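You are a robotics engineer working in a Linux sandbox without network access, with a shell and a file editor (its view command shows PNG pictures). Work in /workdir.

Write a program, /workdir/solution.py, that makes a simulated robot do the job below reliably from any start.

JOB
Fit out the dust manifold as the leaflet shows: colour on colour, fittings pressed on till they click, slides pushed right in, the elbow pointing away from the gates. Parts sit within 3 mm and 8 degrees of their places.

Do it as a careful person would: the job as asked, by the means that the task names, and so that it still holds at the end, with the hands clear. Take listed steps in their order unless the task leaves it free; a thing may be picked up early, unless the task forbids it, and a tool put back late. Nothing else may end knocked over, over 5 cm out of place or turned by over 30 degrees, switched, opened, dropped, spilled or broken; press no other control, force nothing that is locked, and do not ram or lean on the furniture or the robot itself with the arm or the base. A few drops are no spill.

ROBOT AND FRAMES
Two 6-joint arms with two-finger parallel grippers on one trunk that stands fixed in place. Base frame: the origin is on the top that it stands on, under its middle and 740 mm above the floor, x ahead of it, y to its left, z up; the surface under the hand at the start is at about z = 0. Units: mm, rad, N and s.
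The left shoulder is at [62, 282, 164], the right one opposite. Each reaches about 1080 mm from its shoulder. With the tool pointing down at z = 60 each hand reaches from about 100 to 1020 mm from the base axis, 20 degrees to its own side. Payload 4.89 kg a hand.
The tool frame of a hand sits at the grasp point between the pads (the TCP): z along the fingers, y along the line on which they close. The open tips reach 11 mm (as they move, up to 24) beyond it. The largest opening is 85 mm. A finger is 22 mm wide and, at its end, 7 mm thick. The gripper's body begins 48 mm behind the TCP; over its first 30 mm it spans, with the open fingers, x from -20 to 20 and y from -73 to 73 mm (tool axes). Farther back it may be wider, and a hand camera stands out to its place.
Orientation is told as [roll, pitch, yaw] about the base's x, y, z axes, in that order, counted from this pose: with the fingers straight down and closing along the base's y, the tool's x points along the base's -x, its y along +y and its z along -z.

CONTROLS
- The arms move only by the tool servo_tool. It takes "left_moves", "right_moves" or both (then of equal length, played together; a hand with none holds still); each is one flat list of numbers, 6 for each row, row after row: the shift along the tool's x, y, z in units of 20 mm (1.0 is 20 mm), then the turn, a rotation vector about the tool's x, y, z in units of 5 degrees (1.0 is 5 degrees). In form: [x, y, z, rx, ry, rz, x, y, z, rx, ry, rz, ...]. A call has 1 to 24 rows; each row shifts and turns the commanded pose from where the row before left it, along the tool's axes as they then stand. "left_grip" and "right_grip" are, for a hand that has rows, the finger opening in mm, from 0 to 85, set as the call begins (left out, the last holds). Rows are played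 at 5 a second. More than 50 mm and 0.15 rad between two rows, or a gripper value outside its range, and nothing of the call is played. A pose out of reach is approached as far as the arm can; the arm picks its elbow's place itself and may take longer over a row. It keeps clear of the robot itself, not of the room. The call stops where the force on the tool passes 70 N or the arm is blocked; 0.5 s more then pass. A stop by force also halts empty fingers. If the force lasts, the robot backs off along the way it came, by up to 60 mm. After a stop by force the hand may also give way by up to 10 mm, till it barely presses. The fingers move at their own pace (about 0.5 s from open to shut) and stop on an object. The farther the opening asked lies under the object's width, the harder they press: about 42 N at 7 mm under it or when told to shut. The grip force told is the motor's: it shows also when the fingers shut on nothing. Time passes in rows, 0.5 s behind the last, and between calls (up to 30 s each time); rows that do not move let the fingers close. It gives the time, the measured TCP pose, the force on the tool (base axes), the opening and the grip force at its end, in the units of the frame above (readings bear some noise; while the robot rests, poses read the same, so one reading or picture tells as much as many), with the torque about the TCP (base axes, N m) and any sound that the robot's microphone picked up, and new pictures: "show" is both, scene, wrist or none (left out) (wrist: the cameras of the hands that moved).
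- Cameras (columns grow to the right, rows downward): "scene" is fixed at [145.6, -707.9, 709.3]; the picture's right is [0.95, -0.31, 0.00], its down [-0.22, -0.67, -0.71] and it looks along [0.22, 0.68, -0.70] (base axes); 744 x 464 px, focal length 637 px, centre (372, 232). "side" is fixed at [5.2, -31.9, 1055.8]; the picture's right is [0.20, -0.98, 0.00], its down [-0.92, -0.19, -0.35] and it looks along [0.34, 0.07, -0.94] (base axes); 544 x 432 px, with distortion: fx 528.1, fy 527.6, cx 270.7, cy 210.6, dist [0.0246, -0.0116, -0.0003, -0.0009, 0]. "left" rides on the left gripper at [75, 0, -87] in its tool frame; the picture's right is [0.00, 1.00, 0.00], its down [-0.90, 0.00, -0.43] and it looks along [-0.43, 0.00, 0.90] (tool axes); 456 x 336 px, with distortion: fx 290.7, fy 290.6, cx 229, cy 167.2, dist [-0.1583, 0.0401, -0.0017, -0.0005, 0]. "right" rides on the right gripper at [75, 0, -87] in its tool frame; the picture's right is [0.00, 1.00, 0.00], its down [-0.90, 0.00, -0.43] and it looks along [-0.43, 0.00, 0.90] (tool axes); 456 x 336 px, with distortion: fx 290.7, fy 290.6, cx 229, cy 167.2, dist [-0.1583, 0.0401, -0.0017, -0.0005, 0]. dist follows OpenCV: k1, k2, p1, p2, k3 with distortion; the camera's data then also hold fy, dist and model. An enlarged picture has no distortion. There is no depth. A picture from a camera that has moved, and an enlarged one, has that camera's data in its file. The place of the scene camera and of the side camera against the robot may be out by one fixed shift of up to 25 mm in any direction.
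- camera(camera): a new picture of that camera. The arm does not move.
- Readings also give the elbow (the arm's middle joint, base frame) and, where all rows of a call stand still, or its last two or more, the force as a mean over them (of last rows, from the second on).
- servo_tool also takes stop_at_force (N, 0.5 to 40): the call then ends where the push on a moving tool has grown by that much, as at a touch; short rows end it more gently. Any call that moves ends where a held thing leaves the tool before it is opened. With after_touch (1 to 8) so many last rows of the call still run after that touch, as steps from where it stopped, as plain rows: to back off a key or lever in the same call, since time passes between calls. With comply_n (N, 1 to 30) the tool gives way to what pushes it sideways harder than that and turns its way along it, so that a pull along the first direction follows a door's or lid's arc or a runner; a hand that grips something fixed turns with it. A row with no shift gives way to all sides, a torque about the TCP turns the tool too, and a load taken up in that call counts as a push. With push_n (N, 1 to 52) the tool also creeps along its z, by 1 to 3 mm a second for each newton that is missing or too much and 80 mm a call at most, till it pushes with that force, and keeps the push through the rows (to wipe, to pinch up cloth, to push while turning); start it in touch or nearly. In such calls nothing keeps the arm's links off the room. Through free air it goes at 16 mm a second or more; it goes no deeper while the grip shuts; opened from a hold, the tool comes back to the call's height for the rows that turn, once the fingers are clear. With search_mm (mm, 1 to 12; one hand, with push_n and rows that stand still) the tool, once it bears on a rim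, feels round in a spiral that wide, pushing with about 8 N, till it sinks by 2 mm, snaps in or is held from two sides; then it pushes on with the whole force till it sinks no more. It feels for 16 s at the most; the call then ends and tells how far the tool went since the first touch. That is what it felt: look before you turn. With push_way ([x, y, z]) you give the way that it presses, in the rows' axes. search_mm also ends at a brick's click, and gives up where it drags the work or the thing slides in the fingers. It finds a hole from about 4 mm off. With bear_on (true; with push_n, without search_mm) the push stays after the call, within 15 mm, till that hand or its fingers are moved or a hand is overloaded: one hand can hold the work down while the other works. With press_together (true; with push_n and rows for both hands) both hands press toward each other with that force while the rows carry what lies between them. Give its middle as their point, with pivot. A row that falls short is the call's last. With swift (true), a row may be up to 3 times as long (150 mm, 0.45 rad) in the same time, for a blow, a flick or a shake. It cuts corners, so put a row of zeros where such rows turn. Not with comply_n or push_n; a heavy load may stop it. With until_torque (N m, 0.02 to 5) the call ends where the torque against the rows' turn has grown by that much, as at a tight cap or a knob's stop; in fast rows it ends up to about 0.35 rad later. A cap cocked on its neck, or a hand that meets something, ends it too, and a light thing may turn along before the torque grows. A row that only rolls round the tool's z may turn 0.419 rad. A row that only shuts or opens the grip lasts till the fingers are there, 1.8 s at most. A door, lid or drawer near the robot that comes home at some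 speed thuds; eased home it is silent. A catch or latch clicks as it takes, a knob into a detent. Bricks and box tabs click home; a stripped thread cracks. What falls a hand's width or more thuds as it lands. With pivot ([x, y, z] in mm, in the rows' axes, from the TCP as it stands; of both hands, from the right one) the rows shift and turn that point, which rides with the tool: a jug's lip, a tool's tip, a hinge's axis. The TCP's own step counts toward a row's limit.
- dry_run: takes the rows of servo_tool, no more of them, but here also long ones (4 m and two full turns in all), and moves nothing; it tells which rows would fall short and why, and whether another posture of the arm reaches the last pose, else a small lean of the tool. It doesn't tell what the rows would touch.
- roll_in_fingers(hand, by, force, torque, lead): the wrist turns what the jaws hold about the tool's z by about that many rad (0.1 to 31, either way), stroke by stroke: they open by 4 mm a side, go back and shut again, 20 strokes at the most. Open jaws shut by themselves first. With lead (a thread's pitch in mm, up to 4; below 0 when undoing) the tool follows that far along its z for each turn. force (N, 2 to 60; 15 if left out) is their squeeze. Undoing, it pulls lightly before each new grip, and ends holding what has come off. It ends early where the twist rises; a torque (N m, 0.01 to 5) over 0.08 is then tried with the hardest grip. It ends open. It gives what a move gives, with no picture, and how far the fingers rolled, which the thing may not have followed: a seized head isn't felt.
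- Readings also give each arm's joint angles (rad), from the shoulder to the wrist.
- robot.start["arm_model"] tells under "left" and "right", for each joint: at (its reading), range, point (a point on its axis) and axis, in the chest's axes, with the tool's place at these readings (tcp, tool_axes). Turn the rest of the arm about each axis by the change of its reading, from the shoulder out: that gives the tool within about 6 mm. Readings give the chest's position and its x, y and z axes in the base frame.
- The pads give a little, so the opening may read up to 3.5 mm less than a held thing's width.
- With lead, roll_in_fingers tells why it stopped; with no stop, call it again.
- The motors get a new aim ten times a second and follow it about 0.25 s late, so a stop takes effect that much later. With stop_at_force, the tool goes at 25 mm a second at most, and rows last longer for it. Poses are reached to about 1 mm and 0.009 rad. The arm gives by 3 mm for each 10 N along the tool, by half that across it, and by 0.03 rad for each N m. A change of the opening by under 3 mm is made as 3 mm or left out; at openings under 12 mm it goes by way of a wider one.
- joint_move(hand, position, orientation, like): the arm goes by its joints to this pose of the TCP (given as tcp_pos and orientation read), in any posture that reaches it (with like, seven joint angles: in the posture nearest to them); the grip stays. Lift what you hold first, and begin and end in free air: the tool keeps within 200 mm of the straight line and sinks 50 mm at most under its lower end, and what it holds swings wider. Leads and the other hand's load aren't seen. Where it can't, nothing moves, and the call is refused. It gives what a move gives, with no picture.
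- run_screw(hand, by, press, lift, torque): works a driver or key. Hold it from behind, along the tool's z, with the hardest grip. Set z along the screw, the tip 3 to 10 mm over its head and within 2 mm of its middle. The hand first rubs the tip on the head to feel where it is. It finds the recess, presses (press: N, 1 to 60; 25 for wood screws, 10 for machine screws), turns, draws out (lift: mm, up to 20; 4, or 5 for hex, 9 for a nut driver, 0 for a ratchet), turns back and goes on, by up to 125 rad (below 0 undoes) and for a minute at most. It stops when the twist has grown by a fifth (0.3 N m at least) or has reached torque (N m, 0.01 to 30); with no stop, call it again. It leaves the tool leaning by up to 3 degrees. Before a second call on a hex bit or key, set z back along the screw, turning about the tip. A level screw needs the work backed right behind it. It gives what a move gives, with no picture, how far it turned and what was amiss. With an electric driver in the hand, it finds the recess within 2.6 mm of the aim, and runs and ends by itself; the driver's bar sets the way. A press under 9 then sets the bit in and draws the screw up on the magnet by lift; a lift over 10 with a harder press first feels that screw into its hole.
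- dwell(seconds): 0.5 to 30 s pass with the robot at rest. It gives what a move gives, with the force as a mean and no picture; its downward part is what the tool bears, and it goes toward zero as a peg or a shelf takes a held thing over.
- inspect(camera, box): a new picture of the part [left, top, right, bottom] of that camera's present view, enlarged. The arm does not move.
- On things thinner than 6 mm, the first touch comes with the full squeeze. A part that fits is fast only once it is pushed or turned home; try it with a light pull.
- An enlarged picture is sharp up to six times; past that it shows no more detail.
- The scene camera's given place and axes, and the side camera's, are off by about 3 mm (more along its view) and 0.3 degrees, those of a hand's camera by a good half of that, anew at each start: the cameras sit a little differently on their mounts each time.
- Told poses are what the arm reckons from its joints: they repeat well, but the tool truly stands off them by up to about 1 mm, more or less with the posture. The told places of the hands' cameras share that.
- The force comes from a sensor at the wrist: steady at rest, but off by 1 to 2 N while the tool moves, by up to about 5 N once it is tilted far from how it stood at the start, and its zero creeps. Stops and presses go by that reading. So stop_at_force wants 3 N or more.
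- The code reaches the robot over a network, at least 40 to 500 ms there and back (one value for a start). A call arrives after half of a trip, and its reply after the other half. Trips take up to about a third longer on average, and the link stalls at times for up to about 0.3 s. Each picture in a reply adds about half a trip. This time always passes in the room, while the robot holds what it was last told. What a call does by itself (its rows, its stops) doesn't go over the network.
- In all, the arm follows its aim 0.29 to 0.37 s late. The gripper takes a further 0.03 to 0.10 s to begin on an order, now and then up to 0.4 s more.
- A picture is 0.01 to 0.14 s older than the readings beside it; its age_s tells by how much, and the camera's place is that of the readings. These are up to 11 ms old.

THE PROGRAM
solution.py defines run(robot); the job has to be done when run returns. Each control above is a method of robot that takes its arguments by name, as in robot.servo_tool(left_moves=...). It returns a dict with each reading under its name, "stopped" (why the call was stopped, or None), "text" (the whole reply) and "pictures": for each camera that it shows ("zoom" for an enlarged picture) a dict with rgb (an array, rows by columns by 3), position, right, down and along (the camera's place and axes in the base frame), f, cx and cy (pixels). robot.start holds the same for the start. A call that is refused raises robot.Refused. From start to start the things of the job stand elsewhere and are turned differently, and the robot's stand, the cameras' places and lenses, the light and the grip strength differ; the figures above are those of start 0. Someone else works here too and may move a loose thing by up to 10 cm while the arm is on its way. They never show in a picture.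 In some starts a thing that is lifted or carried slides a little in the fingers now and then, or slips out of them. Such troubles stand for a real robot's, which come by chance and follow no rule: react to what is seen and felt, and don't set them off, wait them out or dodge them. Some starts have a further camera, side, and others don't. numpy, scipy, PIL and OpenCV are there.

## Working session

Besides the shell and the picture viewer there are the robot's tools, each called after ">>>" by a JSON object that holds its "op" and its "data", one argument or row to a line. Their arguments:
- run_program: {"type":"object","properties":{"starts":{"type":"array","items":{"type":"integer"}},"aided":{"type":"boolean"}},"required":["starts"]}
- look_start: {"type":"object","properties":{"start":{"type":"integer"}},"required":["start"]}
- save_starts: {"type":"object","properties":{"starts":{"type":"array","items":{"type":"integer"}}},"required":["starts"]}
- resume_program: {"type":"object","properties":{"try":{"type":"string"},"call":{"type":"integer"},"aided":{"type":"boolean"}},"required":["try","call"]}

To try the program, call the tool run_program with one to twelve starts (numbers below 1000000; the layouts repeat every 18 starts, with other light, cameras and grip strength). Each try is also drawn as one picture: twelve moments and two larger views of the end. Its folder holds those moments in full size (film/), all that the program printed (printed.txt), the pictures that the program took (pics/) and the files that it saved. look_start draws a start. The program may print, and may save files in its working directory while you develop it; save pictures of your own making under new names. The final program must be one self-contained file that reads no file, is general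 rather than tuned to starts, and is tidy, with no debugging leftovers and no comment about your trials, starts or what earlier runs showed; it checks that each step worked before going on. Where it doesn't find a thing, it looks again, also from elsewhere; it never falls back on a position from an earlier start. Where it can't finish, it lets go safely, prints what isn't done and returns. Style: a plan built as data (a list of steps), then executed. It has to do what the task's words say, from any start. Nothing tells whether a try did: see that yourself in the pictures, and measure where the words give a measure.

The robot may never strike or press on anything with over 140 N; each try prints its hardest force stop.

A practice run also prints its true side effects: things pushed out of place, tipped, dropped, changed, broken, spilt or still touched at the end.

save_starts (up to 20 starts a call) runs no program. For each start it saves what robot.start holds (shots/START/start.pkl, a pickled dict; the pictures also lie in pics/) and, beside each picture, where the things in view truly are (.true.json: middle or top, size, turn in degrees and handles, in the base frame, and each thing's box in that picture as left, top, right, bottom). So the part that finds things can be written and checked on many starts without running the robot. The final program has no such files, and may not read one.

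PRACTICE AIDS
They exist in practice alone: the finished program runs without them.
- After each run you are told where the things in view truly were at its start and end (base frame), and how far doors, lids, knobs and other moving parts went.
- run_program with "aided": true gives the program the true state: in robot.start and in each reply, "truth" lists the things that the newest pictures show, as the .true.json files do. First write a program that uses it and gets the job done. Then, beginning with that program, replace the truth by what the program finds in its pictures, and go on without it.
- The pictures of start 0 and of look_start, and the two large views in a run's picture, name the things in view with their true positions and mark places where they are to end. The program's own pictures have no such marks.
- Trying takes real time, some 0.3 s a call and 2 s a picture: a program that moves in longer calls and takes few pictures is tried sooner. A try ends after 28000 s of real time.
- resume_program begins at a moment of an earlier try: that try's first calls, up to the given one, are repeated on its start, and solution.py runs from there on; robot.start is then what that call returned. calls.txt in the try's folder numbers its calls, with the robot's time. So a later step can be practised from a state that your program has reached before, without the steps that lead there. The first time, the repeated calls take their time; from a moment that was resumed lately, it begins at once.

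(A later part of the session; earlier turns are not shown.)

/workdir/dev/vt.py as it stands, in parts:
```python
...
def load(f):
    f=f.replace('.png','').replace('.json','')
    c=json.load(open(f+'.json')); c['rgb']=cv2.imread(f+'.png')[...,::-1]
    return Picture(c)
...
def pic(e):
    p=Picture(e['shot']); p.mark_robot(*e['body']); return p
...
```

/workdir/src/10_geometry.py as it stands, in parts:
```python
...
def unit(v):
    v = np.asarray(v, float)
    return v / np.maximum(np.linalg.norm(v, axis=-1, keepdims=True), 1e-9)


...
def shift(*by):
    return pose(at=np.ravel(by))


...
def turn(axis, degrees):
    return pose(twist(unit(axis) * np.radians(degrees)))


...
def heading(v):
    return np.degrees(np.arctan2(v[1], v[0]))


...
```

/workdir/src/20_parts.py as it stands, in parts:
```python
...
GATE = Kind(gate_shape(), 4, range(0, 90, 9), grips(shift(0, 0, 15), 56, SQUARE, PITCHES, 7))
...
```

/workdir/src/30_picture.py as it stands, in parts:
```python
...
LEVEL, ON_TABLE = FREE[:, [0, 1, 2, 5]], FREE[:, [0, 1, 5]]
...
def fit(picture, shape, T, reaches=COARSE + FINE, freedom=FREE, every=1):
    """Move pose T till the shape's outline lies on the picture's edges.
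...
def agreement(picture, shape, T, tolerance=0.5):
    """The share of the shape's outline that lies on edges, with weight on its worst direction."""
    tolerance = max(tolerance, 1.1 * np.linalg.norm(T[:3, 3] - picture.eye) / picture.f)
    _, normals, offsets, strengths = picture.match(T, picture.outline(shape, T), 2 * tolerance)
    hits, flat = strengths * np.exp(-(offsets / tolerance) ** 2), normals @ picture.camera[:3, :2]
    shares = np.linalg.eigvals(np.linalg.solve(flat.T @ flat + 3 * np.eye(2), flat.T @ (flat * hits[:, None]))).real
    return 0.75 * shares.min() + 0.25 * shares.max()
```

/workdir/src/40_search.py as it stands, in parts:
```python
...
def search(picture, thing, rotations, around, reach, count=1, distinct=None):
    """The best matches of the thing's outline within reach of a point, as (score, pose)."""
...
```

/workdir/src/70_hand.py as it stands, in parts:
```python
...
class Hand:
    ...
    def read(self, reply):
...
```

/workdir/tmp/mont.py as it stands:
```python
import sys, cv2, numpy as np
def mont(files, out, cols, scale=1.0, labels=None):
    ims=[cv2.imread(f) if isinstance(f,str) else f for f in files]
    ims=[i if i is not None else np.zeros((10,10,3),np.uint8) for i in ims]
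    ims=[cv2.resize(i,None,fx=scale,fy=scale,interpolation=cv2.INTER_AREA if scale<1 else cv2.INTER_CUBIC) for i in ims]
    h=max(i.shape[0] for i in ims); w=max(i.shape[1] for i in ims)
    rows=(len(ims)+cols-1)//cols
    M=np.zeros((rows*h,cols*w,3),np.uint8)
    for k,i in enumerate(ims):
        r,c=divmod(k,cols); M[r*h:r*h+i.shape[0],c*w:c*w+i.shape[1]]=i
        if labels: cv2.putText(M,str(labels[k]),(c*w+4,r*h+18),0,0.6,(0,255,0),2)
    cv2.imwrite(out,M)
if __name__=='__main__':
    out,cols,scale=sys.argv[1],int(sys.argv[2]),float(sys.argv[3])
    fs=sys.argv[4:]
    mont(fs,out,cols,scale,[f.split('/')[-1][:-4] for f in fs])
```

```bash
cd /workdir; cp solution.py dev/sol_run015.py
sed -n '/== STEP slide in the yellow/,/== STEP slide in the blue/p' runs/015_start1/log.txt | sed 's/_moves//; s/\[stopped in row \([0-9]*\).*/STOP \1/; s/push_way: \[[^]]*\]//' | grep -v "pic\|recognise" | cut -c1-150 | awk 'NR>=11 && NR<=34 || /refit/ && NR>34' ; sed -n '/== STEP slide in the yellow/,/== STEP slide in the blue/p' runs/015_start1/log.txt | sed 's/_moves//; s/\[stopped in row \([0-9]*\).*/STOP \1/; s/push_way: \[[^]]*\]//' | grep -v "pic\|recognise" | cut -c1-150 | tail -18
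```

```text
   #201 t348.7 {left: 5} -> [139.5, -115.7, 199.5] [-0.002, 0.25, -3.068] F[0.6, -0.3, -0.5] gap 27.9 
 > refit: base 0.83 [259.9 -16.4  -1.3] yaw -86.3 tilt 0.0 moved [ 0.2 -0.5 -3.6] 0.1deg (0.0s)
 > refit: yellow gate 0.54 [224.8 -16.4  60.7] yaw -86.8 tilt 0.0 moved [0.8 2.3 0. ] 0.5deg (0.2s)
 > refit: slide 3 0.86 [ 156.7 -114.1  168.4] yaw -86.0 tilt 0.4 moved [ 0.3  0.2 -0. ] 0.2deg (0.0s)
   #205 t352.2 {left: 4} -> [122.5, -22.5, 196.3] [0.007, 0.248, -3.075] F[0.6, 0.0, 0.0] gap 27.9 
   #206 t354.1 {left: 5} -> [123.2, -22.0, 108.4] [0.009, 0.255, -3.084] F[0.7, -0.3, -0.4] gap 27.9 
   #207 t355.2 {left: 1} -> [123.2, -22.1, 108.5] [0.0, 0.257, -3.086] F[0.5, -0.6, -0.3] gap 27.9 
   #208 t356.8 {left: 7, stop_at_force: 3.5} -> [125.5, -22.2, 108.3] [0.0, 0.255, -3.086] F[-0.4, -0.1, 0.0] gap 27.9 ["stopped in row 4 (left hand):
   #209 t357.9 {left: 1} -> [123.6, -22.1, 109.8] [0.0, 0.257, -3.087] F[0.7, -0.5, -0.2] gap 27.9 
   #210 t359.5 {left: 7, stop_at_force: 3.5} -> [125.4, -21.5, 109.7] [0.0, 0.255, -3.086] F[-0.3, -0.5, 0.2] gap 27.9 ["stopped in row 4 (left hand):
   #211 t360.6 {left: 1} -> [123.3, -22.6, 107.5] [0.0, 0.257, -3.087] F[0.3, -0.1, 0.5] gap 27.9 
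   #212 t362.1 {left: 7, stop_at_force: 3.5} -> [125.5, -22.6, 107.2] [0.0, 0.257, -3.086] F[-1.1, -0.2, -0.3] gap 27.9 ["stopped in row 4 (left hand)
   #213 t363.2 {left: 1} -> [123.4, -23.2, 107.9] [0.0, 0.257, -3.087] F[0.0, 0.1, -0.4] gap 27.9 
   #214 t364.7 {left: 7, stop_at_force: 3.5} -> [125.7, -23.3, 109.0] [0.0, 0.255, -3.086] F[-0.7, -0.7, -0.7] gap 27.9 ["stopped in row 4 (left hand)
   #215 t365.9 {left: 1} -> [123.0, -20.5, 107.5] [0.0, 0.256, -3.081] F[0.7, -0.3, -0.2] gap 27.9 
   #216 t367.5 {left: 7, stop_at_force: 3.5} -> [126.3, -20.4, 108.8] [0.002, 0.26, -3.077] F[0.4, -0.1, -0.7] gap 27.9 ["stopped in row 4 (left hand)
   #217 t368.6 {left: 1} -> [122.6, -21.9, 107.6] [0.002, 0.258, -3.087] F[0.3, -0.3, -0.4] gap 27.9 
slide in the yellow gate: the slide 3 does not enter its slot
   #218 t370.9 {seconds: 1.5} -> [127.9, -808.5, 261.3] [-0.003, -0.002, -1.738] F[0.2, 0.5, 0.1] gap 57.1 
   #219 t374.2 {left: 5, stop_at_force: 15} -> [122.4, -21.2, 167.5] [0.002, 0.258, -3.086] F[0.4, -0.2, -0.8] gap 27.9 
 > refit: slide 3 0.88 [140.  -20.2 136.5] yaw -86.9 tilt 0.1 moved [ 0.1 -0.2 -0. ] 0.3deg (0.0s)
   #221 t376.3 {left: 3} -> [138.5, -113.6, 196.8] [0.002, 0.258, -3.086] F[0.7, 0.2, -0.3] gap 27.9 
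 > refit: base 0.81 [260.1 -16.1  -0.3] yaw -86.4 tilt 0.0 moved [0.2 0.3 1. ] 0.1deg (0.1s)
 > refit: yellow gate 0.61 [225.2 -16.7  61.7] yaw -87.0 tilt 0.0 moved [ 0.2 -0.7  0. ] 0.1deg (0.2s)
 > refit: slide 3 0.87 [ 155.2 -112.   165.4] yaw -86.9 tilt 0.2 moved [-0.9  0.7 -0.5] 0.2deg (0.0s)
 > refit: slide 3 0.89 [141.3 -20.8 138.9] yaw -86.7 tilt 0.5 moved [ 0.6 -0.5  0.2] 0.1deg (0.0s)
 > refit: base 0.80 [260.7 -16.3  -0.8] yaw -86.4 tilt 0.0 moved [ 0.5 -0.2 -0.4] 0.0deg (0.0s)
 > refit: yellow gate 0.56 [225.6 -16.6  61.2] yaw -87.2 tilt 0.0 moved [-0.2  0.3  0. ] 0.2deg (0.2s)
 > refit: slide 3 0.87 [ 154.3 -111.5  166. ] yaw -87.2 tilt 0.1 moved [-0.1 -0.   0. ] 0.2deg (0.0s)
 > refit: slide 3 0.87 [141.1 -19.5 138.4] yaw -87.0 tilt 0.4 moved [-0.2  0.1 -0.2] 0.4deg (0.0s)
 > refit: base 0.82 [ 2.609e+02 -1.580e+01 -1.000e-01] yaw -86.5 tilt 0.0 moved [0.2 0.5 0.7] 0.1deg (0.0s)
 > refit: yellow gate 0.59 [225.8 -16.5  61.9] yaw -87.1 tilt 0.0 moved [-0.  -0.4  0. ] 0.2deg (0.2s)
 > refit: slide 3 0.87 [ 154.  -111.6  165.5] yaw -87.3 tilt 0.2 moved [0.  0.2 0.4] 0.1deg (0.0s)
 > refit: slide 3 0.88 [141.7 -20.6 138.3] yaw -87.0 tilt 0.1 moved [ 0.5 -0.4 -0.3] 0.1deg (0.0s)
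 > refit: base 0.81 [261.1 -15.2   2.5] yaw -86.5 tilt 0.0 moved [0.2 0.6 2.6] 0.0deg (0.0s)
 > refit: yellow gate 0.71 [225.5 -17.5  64.5] yaw -86.6 tilt 0.0 moved [-0.5 -1.6  0. ] 0.5deg (0.0s)
 > refit: slide 3 0.87 [ 155.5 -111.   167. ] yaw -87.0 tilt 0.2 moved [-0.4  0.   0. ] 0.1deg (0.0s)
 > refit: slide 3 0.79 [195.5 -19.1  79.7] yaw -86.3 tilt 1.0 moved [-0.6  0.1 -1.4] 1.1deg (0.0s)
   #279 t456.3 {left: 6, stop_at_force: 15} -> [124.0, -21.6, 169.6] [0.003, 0.262, -3.087] F[0.7, -0.4, -0.3] gap 27.9 
 > refit: slide 3 0.88 [141.7 -20.6 138.3] yaw -87.0 tilt 0.1 moved [ 0.5 -0.4 -0.3] 0.1deg (0.0s)
   #281 t458.3 {left: 3} -> [138.2, -112.1, 198.2] [0.003, 0.262, -3.087] F[0.1, -0.1, -0.2] gap 27.9 
 > refit: base 0.81 [261.1 -15.2   2.5] yaw -86.5 tilt 0.0 moved [0.2 0.6 2.6] 0.0deg (0.0s)
 > refit: yellow gate 0.71 [225.5 -17.5  64.5] yaw -86.6 tilt 0.0 moved [-0.5 -1.6  0. ] 0.5deg (0.0s)
 > refit: slide 3 0.87 [ 155.5 -111.   167. ] yaw -87.0 tilt 0.2 moved [-0.4  0.   0. ] 0.1deg (0.0s)
   #285 t461.2 {left: 3} -> [123.9, -23.5, 199.6] [0.01, 0.26, -3.081] F[0.2, -0.7, -0.4] gap 27.9 
   #286 t463.1 {left: 5} -> [124.4, -23.9, 112.6] [0.01, 0.267, -3.079] F[0.6, -0.3, 0.6] gap 27.9 
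   #287 t464.2 {left: 1} -> [123.1, -23.4, 112.3] [0.009, 0.267, -3.079] F[0.6, -0.4, 0.5] gap 27.9 
   #288 t466.5 {left: 7, stop_at_force: 3.5} -> [136.3, -22.9, 112.0] [0.009, 0.267, -3.079] F[-0.1, -0.2, 0.2] gap 27.9 
   #289 t469.4 {left: 10, comply_n: 2.5, stop_at_force: 6} -> [174.8, -20.4, 111.5] [0.0, 0.26, -3.082] F[-0.2, -0.4, 0.8] gap 27.9 
   #290 t471.9 {left: 8, push_n: 3.93, } -> [178.5, -20.1, 112.0] [-0.002, 0.258, -3.082] F[-5.1, 0.2, 1.9] gap 27.9 
   #291 t473.2 {left: 2, push_n: 1.0, } -> [178.4, -20.1, 111.9] [-0.002, 0.26, -3.082] F[-0.5, -0.1, 0.8] gap 27.9 
   #292 t474.6 {left: 1, left_grip: 40.9} -> [178.3, -20.1, 111.9] [-0.002, 0.26, -3.082] F[0.3, 0.0, 0.9] gap 40.7 
   #293 t476.3 {left: 4} -> [161.9, -20.8, 174.7] [0.003, 0.262, -3.081] F[1.0, -0.2, 0.2] gap 40.7 
 > refit: slide 3 0.79 [195.5 -19.1  79.7] yaw -86.3 tilt 1.0 moved [-0.6  0.1 -1.4] 1.1deg (0.0s)
slide 3 heard  score 0.79 [-0.1 -0.5 -1.4] [1.5 1.1]
== STEP slide in the blue gate
```

View /workdir/runs/015_start10/film.png

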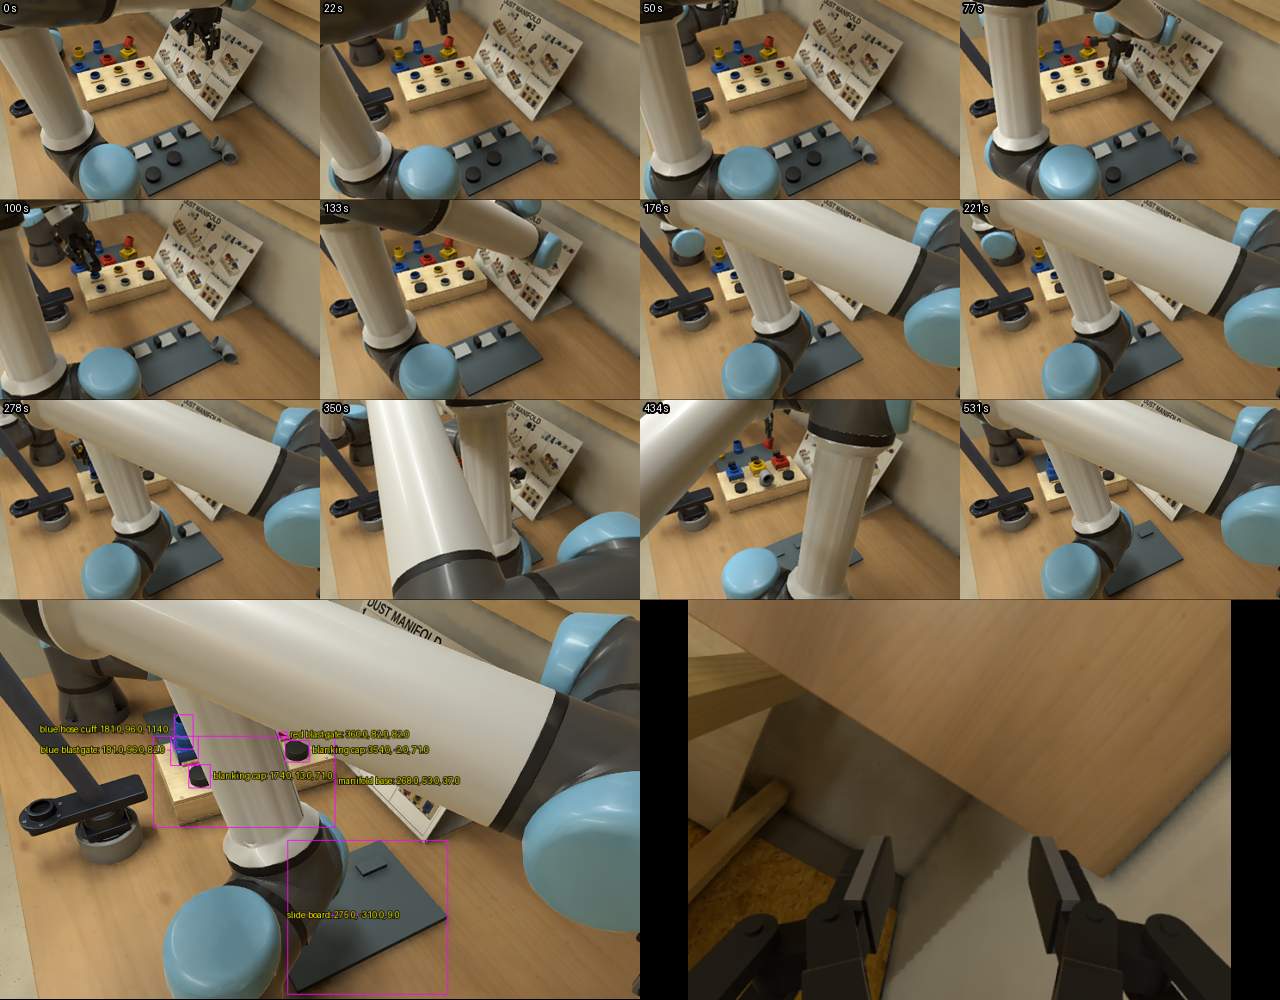

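```bash
cd /workdir; cat >> dev/vt.py <<'E'
import re
def logged(run):
    """yield (picture file, line index, lines) for each picture of a logged run"""
    files=[f for f in sorted(glob.glob(f'/workdir/runs/{run}/pics/*.png'),key=lambda f:int(os.path.basename(f).split('_')[0])) if '/000_' not in f]
    L=open(f'/workdir/runs/{run}/log.txt').read().split('\n'); out=[]
    for i,l in enumerate(L):
        m=re.search(r' pic(\d+) ',l)
        if m: out.append((files[int(m[1])-1],i,L))
    return out
def parse(l):
    m=re.search(r': (.*?) (-?\d\.\d\d) \[(.*?)\] yaw (\S+) tilt (\S+)',l)
    return m[1],float(m[2]),shift(*map(float,m[3].split()))@turn(Z,float(m[4]))
E
cat > dev/t2.py <<'E'
exec(open('/workdir/dev/vt.py').read())
for run in ('015_start1','015_start10'):
    for f,i,L in logged(run):
        if 'refit' in L[i+1] and 'gate' in L[i+1] and 'refit: base' in L[i-1]:
            n,s,T=parse(L[i+1]); p=load(f); out=[]
            for dz in (-3,0,3):
                ray=unit(T[:3,3]-p.eye); U=fit(p,GATE.shape,shift(ray*dz/ray[2])@T,(3,2,1.4,1,.7,.5,.5),LEVEL); out.append(U[2,3].round(1))
            print(run,n,s,T[2,3],*out,round(agreement(p,GATE.shape,U),2),'yaw',round(heading(U[:3,0]),1),U[:2,3].round(1),os.path.basename(f),json.load(open(f[:-3]+'json'))['f'].__round__())
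E
python3 dev/t2.py; for k in 1 10; do grep "comply_n\|push_n: [345]" runs/015_start$k/log.txt | sed 's/_moves//; s/push_way: \[[^]]*\]//' | cut -c1-140; done
```

```text
015_start1 red gate 0.79 153.0 153.0 153.0 153.0 0.79 yaw -86.5 [212.7 112.4] 141_zoom.png 350
015_start1 yellow gate 0.78 152.7 152.7 152.7 152.7 0.76 yaw -86.3 [223.7  21. ] 170_zoom.png 346
015_start1 blue gate 0.71 152.9 152.9 152.9 152.9 0.7 yaw -86.4 [ 243.1 -108.6] 192_zoom.png 358
015_start1 red gate 0.75 64.3 64.1 64.1 64.2 0.75 yaw -86.6 [218.3  71.9] 217_zoom.png 590
015_start1 yellow gate 0.54 60.7 64.1 64.1 64.0 0.7 yaw -86.4 [224.4 -17.6] 240_zoom.png 602
015_start1 yellow gate 0.61 61.7 64.0 64.0 63.9 0.71 yaw -86.5 [224.7 -17.6] 261_zoom.png 593
015_start1 yellow gate 0.56 61.2 64.0 64.0 64.0 0.71 yaw -86.5 [225.  -17.6] 283_zoom.png 594
015_start1 yellow gate 0.59 61.9 64.2 64.2 64.2 0.7 yaw -86.6 [225.3 -17.4] 304_zoom.png 592
015_start1 yellow gate 0.71 64.5 64.1 64.1 64.1 0.7 yaw -86.6 [225.6 -17.3] 325_zoom.png 590
015_start1 blue gate 0.75 65.0 64.1 64.1 64.1 0.78 yaw -86.7 [ 231.2 -107.1] 347_zoom.png 598
015_start1 red gate 0.83 64.4 64.6 64.6 64.6 0.83 yaw -86.7 [220.3  72.4] 371_zoom.png 639
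015_start1 yellow gate 0.8 64.8 64.1 64.1 64.1 0.77 yaw -86.5 [224.1 -18.1] 394_zoom.png 772
015_start1 blue gate 0.81 64.4 65.1 65.1 65.1 0.83 yaw -86.6 [ 229.1 -107.6] 416_zoom.png 696
015_start10 red gate 0.82 154.5 154.5 154.5 154.5 0.82 yaw 175.0 [401.   80.7] 145_zoom.png 348
015_start10 yellow gate 0.77 154.3 154.3 154.3 154.3 0.74 yaw 175.2 [265.2  51.5] 171_zoom.png 351
015_start10 blue gate 0.83 153.5 153.4 153.4 153.4 0.82 yaw 175.6 [178.1  33. ] 198_zoom.png 351
015_start10 red gate 0.72 67.5 67.3 67.3 67.3 0.73 yaw 175.1 [358.5  81.2] 223_zoom.png 592
015_start10 yellow gate 0.73 68.3 67.0 67.0 67.0 0.77 yaw 175.1 [269.   88.4] 248_zoom.png 592
015_start10 blue gate 0.77 66.6 66.7 66.7 66.7 0.77 yaw 175.2 [179.1  95.6] 278_zoom.png 617
015_start10 red gate 0.83 66.9 67.1 67.1 67.1 0.83 yaw 175.0 [359.1  80.3] 302_zoom.png 698
015_start10 yellow gate 0.81 64.4 64.7 64.7 64.7 0.78 yaw 175.0 [268.5  85.4] 325_zoom.png 609
015_start10 blue gate 0.82 66.1 65.6 65.6 65.6 0.83 yaw 175.2 [179.   93.6] 347_zoom.png 620
   #188 t328.6 {left: 10, comply_n: 2.5, stop_at_force: 6} -> [168.7, 69.0, 113.4] [0.011, 0.244, -3.075] F[0.1, 0.0, -0.4] gap 27.9 
   #189 t331.1 {left: 8, push_n: 3.92, } -> [172.8, 69.6, 113.2] [0.016, 0.237, -3.081] F[-4.4, -2.0, -2.3] gap 27.9 
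   #289 t469.4 {left: 10, comply_n: 2.5, stop_at_force: 6} -> [174.8, -20.4, 111.5] [0.0, 0.26, -3.082] F[-0.2, -0.4, 0.8] gap 27.9 
   #290 t471.9 {left: 8, push_n: 3.93, } -> [178.5, -20.1, 112.0] [-0.002, 0.258, -3.082] F[-5.1, 0.2, 1.9] gap 27.9 
   #310 t501.1 {left: 10, comply_n: 2.5, stop_at_force: 6} -> [180.5, -110.7, 113.1] [-0.01, 0.251, -3.087] F[0.0, 0.1, 0.6] gap 27.9 
   #311 t503.6 {left: 8, push_n: 4.39, } -> [185.0, -110.5, 113.0] [-0.011, 0.248, -3.087] F[-4.9, -0.5, 1.1] gap 27.9 
   #68 t111.0 {right: 4, push_n: 3.3, } -> [167.8, 22.0, 91.1] [-0.021, -0.524, -0.864] F[0.4, 0.1, 4.1] gap 43.9 
   #194 t327.5 {left: 10, comply_n: 2.5, stop_at_force: 6} -> [364.7, 131.2, 115.0] [0.011, 0.253, 1.475] F[2.0, 0.9, -0.8] gap 28.1 
   #195 t329.9 {left: 8, push_n: 4.7, } -> [364.4, 128.0, 115.2] [0.011, 0.253, 1.475] F[2.5, 1.0, -1.1] gap 28.1 
   #221 t375.3 {left: 10, comply_n: 2.5, stop_at_force: 6} -> [274.8, 138.2, 114.0] [-0.004, 0.267, 1.47] F[0.2, 0.9, -1.2] gap 28.1 
   #222 t377.7 {left: 8, push_n: 5.21, } -> [274.0, 134.9, 114.3] [-0.007, 0.265, 1.473] F[1.9, 1.1, -1.2] gap 28.1 
   #245 t419.8 {left: 10, comply_n: 2.5, stop_at_force: 6} -> [186.9, 145.6, 114.8] [0.07, 0.257, 1.491] F[-0.1, 0.7, -0.9] gap 28.3 
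   #246 t422.2 {left: 8, push_n: 5.22, } -> [186.5, 141.6, 114.7] [0.07, 0.253, 1.49] F[0.0, 3.9, -0.4] gap 28.3 
```

```bash
cd /workdir && ls && wc -l src/* && cat dev/build.sh
```

```text
dev
pics
runs
shots
solution.py
src
start0
tmp
   15 src/00_head.py
  220 src/10_geometry.py
  178 src/20_parts.py
  154 src/30_picture.py
  147 src/40_search.py
   91 src/50_arm.py
  169 src/60_world.py
  179 src/70_hand.py
  151 src/75_find.py
  150 src/80_fetch.py
  134 src/85_fit.py
   84 src/90_job.py
 1672 total
#!/bin/bash
# build.sh            -> final program
# build.sh dev/x.py   -> src pieces + experiment appended (may override run)
cd /workdir; cat src/*.py "$@" > solution.py; python3 -c "import ast;ast.parse(open('solution.py').read())" && wc -l solution.py
```

```bash
cd /workdir && cat src/00_head.py src/10_geometry.py src/20_parts.py
```

```text
"""Fit out the dust manifold: caps, elbow, gates, slides and cuffs, in the leaflet's order.

The hand cameras find each thing by its colour, then by fitting its shape to the edges in an
enlarged picture. Ball models of both arms choose the hand, the grip and the way through the air.
A held part and its place are measured from one camera pose, so the camera's errors cancel.
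Each step is checked by sound, feel and sight, and is tried again if it did not work.
"""
import itertools
from dataclasses import dataclass, field

import cv2
import numpy as np
from scipy.sparse.csgraph import dijkstra
from scipy.spatial.distance import cdist
from scipy.spatial.transform import Rotation


# ======================================================================================
# Geometry. A pose is a 4 x 4 matrix; lengths are in mm, named angles in degrees.
# ======================================================================================

X, Y, Z = np.eye(3)
HERE = np.eye(4)
TOOL_DOWN = np.diag([-1.0, 1.0, -1.0, 1.0])


def unit(v):
    v = np.asarray(v, float)
    return v / np.maximum(np.linalg.norm(v, axis=-1, keepdims=True), 1e-9)


def pose(rotation=None, at=(0, 0, 0)):
    T = np.eye(4)
    if rotation is not None:
        T[:3, :3] = rotation
    T[:3, 3] = at
    return T


def shift(*by):
    return pose(at=np.ravel(by))


def twist(rotvec):
    return cv2.Rodrigues(np.asarray(rotvec, float))[0]


def rotvec_of(R):
    return Rotation.from_matrix(R[:3, :3]).as_rotvec()


def turn(axis, degrees):
    return pose(twist(unit(axis) * np.radians(degrees)))


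def inverse(T):
    return pose(T[:3, :3].T, -T[:3, :3].T @ T[:3, 3])


def apply(T, points):
    return np.asarray(points, float) @ T[:3, :3].T + T[:3, 3]


def angle_between(a, b):
    return np.degrees(np.arccos(np.clip(unit(a) @ unit(b), -1, 1)))


def tilt_of(T):
    return angle_between(T[:3, 2], Z)


def swing(a, b):
    """The smallest turn that takes direction a to direction b."""
    axis = np.cross(a, b)
    if np.linalg.norm(axis) < 1e-9:
        axis = np.cross(a, X if abs(unit(a)[0]) < 0.9 else Y)
    return turn(axis, angle_between(a, b))


def about(point, T):
    """The turn T, made about a point in place of the origin."""
    return shift(point) @ T @ shift(-np.asarray(point, float))


def between(A, B, share):
    R = A[:3, :3] @ twist(share * rotvec_of(A[:3, :3].T @ B[:3, :3]))
    return pose(R, A[:3, 3] + share * (B[:3, 3] - A[:3, 3]))


def apart(A, B):
    """Distance (mm) and angle (degrees) between two poses."""
    return (np.linalg.norm(A[:3, 3] - B[:3, 3]),
            np.degrees(np.linalg.norm(rotvec_of(A[:3, :3].T @ B[:3, :3]))))


def heading(v):
    return np.degrees(np.arctan2(v[1], v[0]))


def directions(count):
    """Unit vectors spread evenly over the sphere."""
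    k = np.arange(count) + 0.5
    z, a = 1 - 2 * k / count, k * np.pi * (3 - np.sqrt(5))
    r = np.sqrt(1 - z * z)
    return np.stack([r * np.cos(a), r * np.sin(a), z], 1)


def spread(points, count):
    """Indices of so many points that lie far from each other."""
    chosen, gaps = [], np.linalg.norm(points - points.mean(0), axis=1)
    for _ in range(count):
        chosen.append(np.argmax(gaps))
        gaps = np.minimum(gaps if len(chosen) > 1 else np.inf, np.linalg.norm(points - points[chosen[-1]], axis=1))
    return chosen


def corner_distance(*excess):
    """Signed distance to a solid, from how far a point lies beyond each pair of its faces."""
    outside = np.sqrt(sum(np.maximum(e, 0) ** 2 for e in excess))
    return outside + np.minimum(np.maximum.reduce(excess), 0)


def box_distance(points, low, high, fillet=0.0):
    low, high = np.asarray(low, np.float32), np.asarray(high, np.float32)
    excess = np.abs(points - (low + high) / 2) - ((high - low) / 2 - fillet)
    return corner_distance(excess[..., 0], excess[..., 1], excess[..., 2]) - fillet


def rod_distance(points, a, b, radius):
    a, along = np.asarray(a, float), np.asarray(b, float) - a
    share = np.clip(np.sum((points - a) * along, -1) / np.sum(along * along, -1), 0, 1)
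    return np.linalg.norm(points - a - share[..., None] * along, axis=-1) - radius


class Shape:
    """A rigid thing: solids give its distance field, edge samples give its look in a picture.

    An edge sample is a point, a tangent and a radius. With a radius it stands for a piece of
    a round surface, whose outline lies that far to the side of the point, wherever one looks from.
    """

    def __init__(self, spacing=2.0):
        self.spacing = spacing
        self.solids, self.hollows = [], []
        self.edges = np.zeros((0, 7))

    def add_edges(self, points, tangents, radius=0.0):
        for r in (radius, -radius) if radius else (0,):
            rows = np.column_stack([points, unit(tangents), np.full(len(points), r)])
            self.edges = np.vstack([self.edges, rows])

    def line(self, a, b, radius=0.0):
        a, b = np.asarray(a, float), np.asarray(b, float)
        count = max(1, round(np.linalg.norm(b - a) / self.spacing))
        points = a + (np.arange(count)[:, None] + 0.5) / count * (b - a)
        self.add_edges(points, np.tile(b - a, (count, 1)), radius)

    def loop(self, corners):
        for a, b in zip(corners, corners[1:] + corners[:1]):
            self.line(a, b)

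    def ring(self, radius, z, frame=HERE, thickness=0.0, arc=360):
        count = max(6, round(np.radians(arc) * (radius + thickness) / self.spacing))
        a = (np.arange(count) + 0.5) / count * np.radians(arc)
        points = np.stack([radius * np.cos(a), radius * np.sin(a), np.full(count, z)], 1)
        tangents = np.stack([-np.sin(a), np.cos(a), 0 * a], 1)
        self.add_edges(apply(frame, points), tangents @ frame[:3, :3].T, thickness)

    def box(self, low, high, fillet=0.0, edges=True):
        self.solids.append(lambda p: box_distance(p, low, high, fillet))
        ends = np.array([low, high], float) + [[fillet], [-fillet]]
        for axis, i, j in itertools.product(range(3), range(2), range(2)) if edges else ():
            a, b = ends.copy()
            for other, end in (((axis + 1) % 3, i), ((axis + 2) % 3, j)):
                a[other] = b[other] = ends[end, other]
            self.line(a, b, fillet)

    def lathe(self, profile, frame=HERE, hollow=False, plain=()):
        """A round solid or bore along z, from (radius, z) pairs; plain pairs show no edge."""
        back = inverse(frame).astype(np.float32)
        radii, heights = np.array(profile, float).T
        middle, half = (heights[-1] + heights[0]) / 2, (heights[-1] - heights[0]) / 2 + 0.3 * hollow
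        rising = heights + 1e-3 * np.arange(len(heights))

        def distance(p):
            p = p @ back[:3, :3].T + back[:3, 3]
            return corner_distance(np.hypot(p[..., 0], p[..., 1]) - np.interp(p[..., 2], rising, radii),
                                   np.abs(p[..., 2] - middle) - half)

        (self.hollows if hollow else self.solids).append(distance)
        for k, (radius, z) in enumerate(profile):
            if k not in plain:
                self.ring(radius, z, frame)
            if k and not hollow and radius == radii[k - 1]:
                self.line(*apply(frame, [heights[k - 1] * Z, z * Z]), radius)

    def bend(self, radius, thickness, frame):
        """A quarter of a ring of round section, from the frame's x axis to its y axis."""
        back = inverse(frame).astype(np.float32)

        def distance(p):
            p = p @ back[:3, :3].T + back[:3, 3]
            tube = np.hypot(np.hypot(p[..., 0], p[..., 1]) - radius, p[..., 2]) - thickness
            return corner_distance(tube, -p[..., 0] - 1, -p[..., 1] - 1)

        self.solids.append(distance)
        self.ring(radius, 0, frame, thickness, arc=90)

    def distance(self, points, filled=False):
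        """Signed distance to the surface; filled leaves the bores out."""
        points = np.asarray(points, np.float32)
        d = np.minimum.reduce([solid(points) for solid in self.solids])
        for hollow in () if filled else self.hollows:
            d = np.maximum(d, -hollow(points))
        return d

    def edge_points(self, eye):
        """Where the edge samples lie when seen from eye (in the shape's frame)."""
        centres, tangents, radii = np.split(self.edges, [3, 6], axis=1)
        sight = eye - centres
        sight -= tangents * np.sum(sight * tangents, 1, keepdims=True)
        lean = np.clip(np.abs(radii) / np.linalg.norm(sight, axis=1, keepdims=True), 0, 1)
        return (centres + radii * np.sqrt(1 - lean ** 2) * unit(np.cross(tangents, sight))
                + np.abs(radii) * lean * unit(sight))

    def shows(self, points, eye):
        """Which points are not hidden from eye by the shape itself."""
        steps = np.array([0.4, 1, 2, 3.5, 5.5, 8, 11, 15, 19, 24, 29, 35, 42, 50, 60, 72])
        lines = points[:, None] + unit(eye - points)[:, None] * steps[:, None]
        return self.distance(lines).min(1) > -0.1

    def surface(self, count=80):
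        """So many points that are spread over the edges and round surfaces."""
        points = np.vstack([self.edge_points(1000 * view) for view in directions(12)])
        return points[spread(points, count)]


# ======================================================================================
# The parts. Each frame has its origin under the part's middle and z up, as it is fitted;
# y points from the manifold's front (the gates' slots) to its back (the elbow's outlet).
# ======================================================================================

BASE_TOP = 62
COLOURS = ("red", "yellow", "blue")
SPIGOT_X = (-90, 0, 90)
FRONT_ROW, BACK_ROW = -36, 48
OUTLET = shift(0, 0, 47) @ turn(X, -90)
LEAFLET_FACE = turn(X, 60)


def add_spigot(shape, *at):
    shape.lathe([(18, 0), (18, 10.6), (16.8, 12)], shift(at), plain=(2,))
    shape.lathe([(15, 0.4), (15, 12)], shift(at), hollow=True)


def base_shape():
    shape = Shape(3.0)
    shape.box((-149.7, -84.8, 0), (149.7, 84.8, BASE_TOP))
    for x in SPIGOT_X:
        add_spigot(shape, x, FRONT_ROW, BASE_TOP)
        add_spigot(shape, x, BACK_ROW, BASE_TOP)
        shape.box((x - 24.2, -6.8, BASE_TOP), (x + 24.2, 0.2, BASE_TOP + 5.6))
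    return shape


def gate_shape():
    shape = Shape()
    shape.box((-27.9, -27.9, 0), (27.9, 27.9, 26.6))
    add_spigot(shape, 0, 0, 27)
    shape.lathe([(18.4, 0), (18.4, 14)], hollow=True, plain=(1,))
    for x, y in itertools.product((-22.85, 22.85), repeat=2):
        shape.ring(2.4, 27.7, shift(x, y, 0))
    return shape


def cap_shape():
    shape = Shape()
    shape.lathe([(21.9, 0), (21.9, 16.5), (21.4, 17.4), (20, 18)], plain=(1, 3))
    shape.lathe([(18.4, 0), (18.4, 14)], hollow=True, plain=(1,))
    return shape


def cuff_shape():
    shape = Shape()
    barbs = [corner for z in (26, 32, 38, 44) for corner in ((19, z), (17.5, z + 6))]
    shape.lathe([(22, 0), (22, 19.4), (17, 24)] + barbs, plain=(2, 4, 6, 8))
    shape.lathe([(18.4, 0), (18.4, 19), (15, 23), (15, 50)], hollow=True, plain=(1, 2))
    return shape


def elbow_shape():
    shape = Shape()
    shape.lathe([(21.9, 0), (21.9, 19.1)])
    shape.lathe([(19.45, 19.1), (19.45, 22.6)], plain=(1,))
    shape.bend(24.4, 19.45, pose(np.array([-Y, Z, -X]).T, (0, 24.4, 22.6)))
    shape.lathe([(19.45, 24.4), (19.45, 32.2)], OUTLET, plain=(0,))
    shape.lathe([(21.9, 32.2), (21.9, 43.6)], OUTLET)
    shape.lathe([(18.2, 0), (18.2, 14)], hollow=True, plain=(1,))
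    shape.lathe([(17.4, 30), (17.4, 43.6)], OUTLET, hollow=True, plain=(0,))
    return shape


def slide_shape():
    shape = Shape()
    shape.box((-14, -13.9, 0), (14, 1.6, 24), fillet=2.3)
    shape.box((-21.6, 0, 0), (21.6, 51.4, 3.8))
    return shape


def leaflet_shape():
    """The sheet's outline, with its origin at the middle of its foot, and an ample wedge for its stand."""
    shape = Shape(8.0)
    shape.loop(list(apply(LEAFLET_FACE, [(-210, 0, 0), (210, 0, 0), (210, 306, 0), (-210, 306, 0)])))
    shape.solids.append(lambda p: np.maximum(box_distance(p, (-214, -4, -50), (214, 195, 269)),
                                             p @ LEAFLET_FACE[:3, 2] - 4))
    return shape


def tip_depth(gap):
    """How far the finger tips reach beyond the TCP at an opening."""
    return float(np.interp(gap, [0, 26, 44, 60, 72, 85], [24.8, 24.3, 22.5, 19.5, 16, 11]))


def gripper_balls(gap):
    """The gripper as rows of x, y, z, radius in the tool frame, the fingers first."""
    tip, half = tip_depth(gap), gap / 2
    pads, links = [], []
    for s in (-1, 1):
        pads += [(x, s * (half + 3.3), tip - 3.3, 3.3) for x in (-7.7, 0, 7.7)]
        pads += [(x, s * (half + 6.5), tip - back, 6.5) for x in (-4.5, 4.5) for back in (12, 20, 28, 36)]
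        for x, t in itertools.product((-1, 1), np.linspace(0, 1, 4)):
            links.append((x * (8 + 5 * t), s * ((half + 7) * (1 - t) + 13 * t), (tip - 45) * (1 - t) - 82 * t, 6.5))
            links.append((x * 8, s * ((half + 25) * (1 - t) + 63 * t), tip - 53 - 46 * t, 8))
    body = [(0, y, -69, 20) for y in (-20, 0, 20)] + [(0, 0, z, 39) for z in (-105, -135)]
    camera_and_plug = [(83, 0, -100, 21), (55, 0, -113, 12), (-44, 0, -96, 17), (-44, 0, -112, 17)]
    return np.array(pads + links + body + camera_and_plug, float)


@dataclass(eq=False)
class Grip:
    pose: np.ndarray   # of the tool, in the part's frame
    width: float
    pitch: float       # 0 from above, 90 from the side, 180 from below

    @property
    def opening(self):
        return self.width + 13


def grips(frame, width, spins, pitches, reach):
    """Grips across the frame's origin. From above, the tips' corners get no deeper than reach."""
    found = []
    for spin_by, pitch in itertools.product(spins, pitches):
        a = np.radians(pitch)
        depth = (reach - 11 * abs(np.sin(a))) / np.cos(a) if abs(pitch) < 50 else 7
        T = frame @ turn(Z, spin_by) @ turn(Y, pitch) @ TOOL_DOWN @ shift(0, 0, depth - tip_depth(width))
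        found.append(Grip(T, width, tilt_of(T @ TOOL_DOWN)))
    return found


class Kind:
    """What things of one kind share. One looks the same at symmetry turns about its z axis."""

    def __init__(self, shape, symmetry, spins, all_grips=()):
        self.shape, self.spins, self.round = shape, spins, symmetry > 4
        self.turns = np.array([turn(Z, 360 * k / symmetry) for k in range(symmetry)])
        self.points = shape.surface()
        self.middle = (self.points.min(0) + self.points.max(0)) / 2
        self.radius = np.linalg.norm(self.points - self.middle, axis=1).max()
        self.grips = [grip for grip in all_grips if self.closes_freely(grip)]
        self.templates = {}

    def closes_freely(self, grip):
        balls = gripper_balls(grip.width + 4)
        return np.min(self.shape.distance(apply(grip.pose, balls[:, :3]), filled=True) - balls[:, 3]) > 1

    def aligned(self, T, like):
        """Of the poses that look the same as T, the one that is turned least against another."""
        poses = T @ self.turns
        return poses[np.argmax(np.sum(poses[:, :3, :3] * like[:3, :3], (1, 2)))]

    def difference(self, A, B):
        """How far, on average, the points of the thing lie apart in two poses."""
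        return np.linalg.norm(apply(A, self.points) - apply(self.aligned(B, A), self.points), axis=1).mean()

    def template(self, view):
        """Points and tangents, side by side, of the outline as seen from VIEWS[view]."""
        if view not in self.templates:
            eye = self.middle + 350 * VIEWS[view]
            points, tangents = self.shape.edge_points(eye), self.shape.edges[:, 3:6]
            across = np.cross(tangents, VIEWS[view])
            shown = np.flatnonzero(self.shape.shows(points, eye) & (np.linalg.norm(across, axis=1) > 0.3))
            flat = np.hstack([np.cross(points, VIEWS[view]), 6 * np.abs(unit(across))])
            self.templates[view] = np.hstack([points, tangents])[shown[spread(flat[shown], 56)]]
        return self.templates[view]


VIEWS = directions(300)
ALL_ROUND, SQUARE = range(0, 360, 15), range(0, 360, 90)
FROM_ABOVE, FROM_ELSEWHERE = (0, 15, -15, 30, -30), (70, -70, 90, -90, 110, -110, 150, -150, 180)
PITCHES = FROM_ABOVE + FROM_ELSEWHERE

BASE = Kind(base_shape(), 1, range(0, 360, 3))
LEAFLET = Kind(leaflet_shape(), 1, np.arange(-100, -79, 1.5))
CAP = Kind(cap_shape(), 72, (0,), grips(shift(0, 0, 9), 44, ALL_ROUND, PITCHES, 4.5))
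CUFF = Kind(cuff_shape(), 72, (0,), grips(shift(0, 0, 10), 44, ALL_ROUND, PITCHES, 5))
GATE = Kind(gate_shape(), 4, range(0, 90, 9), grips(shift(0, 0, 15), 56, SQUARE, PITCHES, 7))
SLIDE = Kind(slide_shape(), 1, range(0, 360, 9),
             grips(shift(0, -11.5, 13), 28, (90, 270), PITCHES, 8)
             + grips(shift(0, 36, 2), 43, (90, 270), FROM_ELSEWHERE, 7))
ELBOW = Kind(elbow_shape(), 1, ALL_ROUND,
             grips(shift(0, 0, 9), 44, ALL_ROUND, PITCHES, 3)
             + grips(OUTLET @ shift(0, 0, 39), 44, ALL_ROUND, (0, 70, -70, 90, -90, 110, -110), 6))
```

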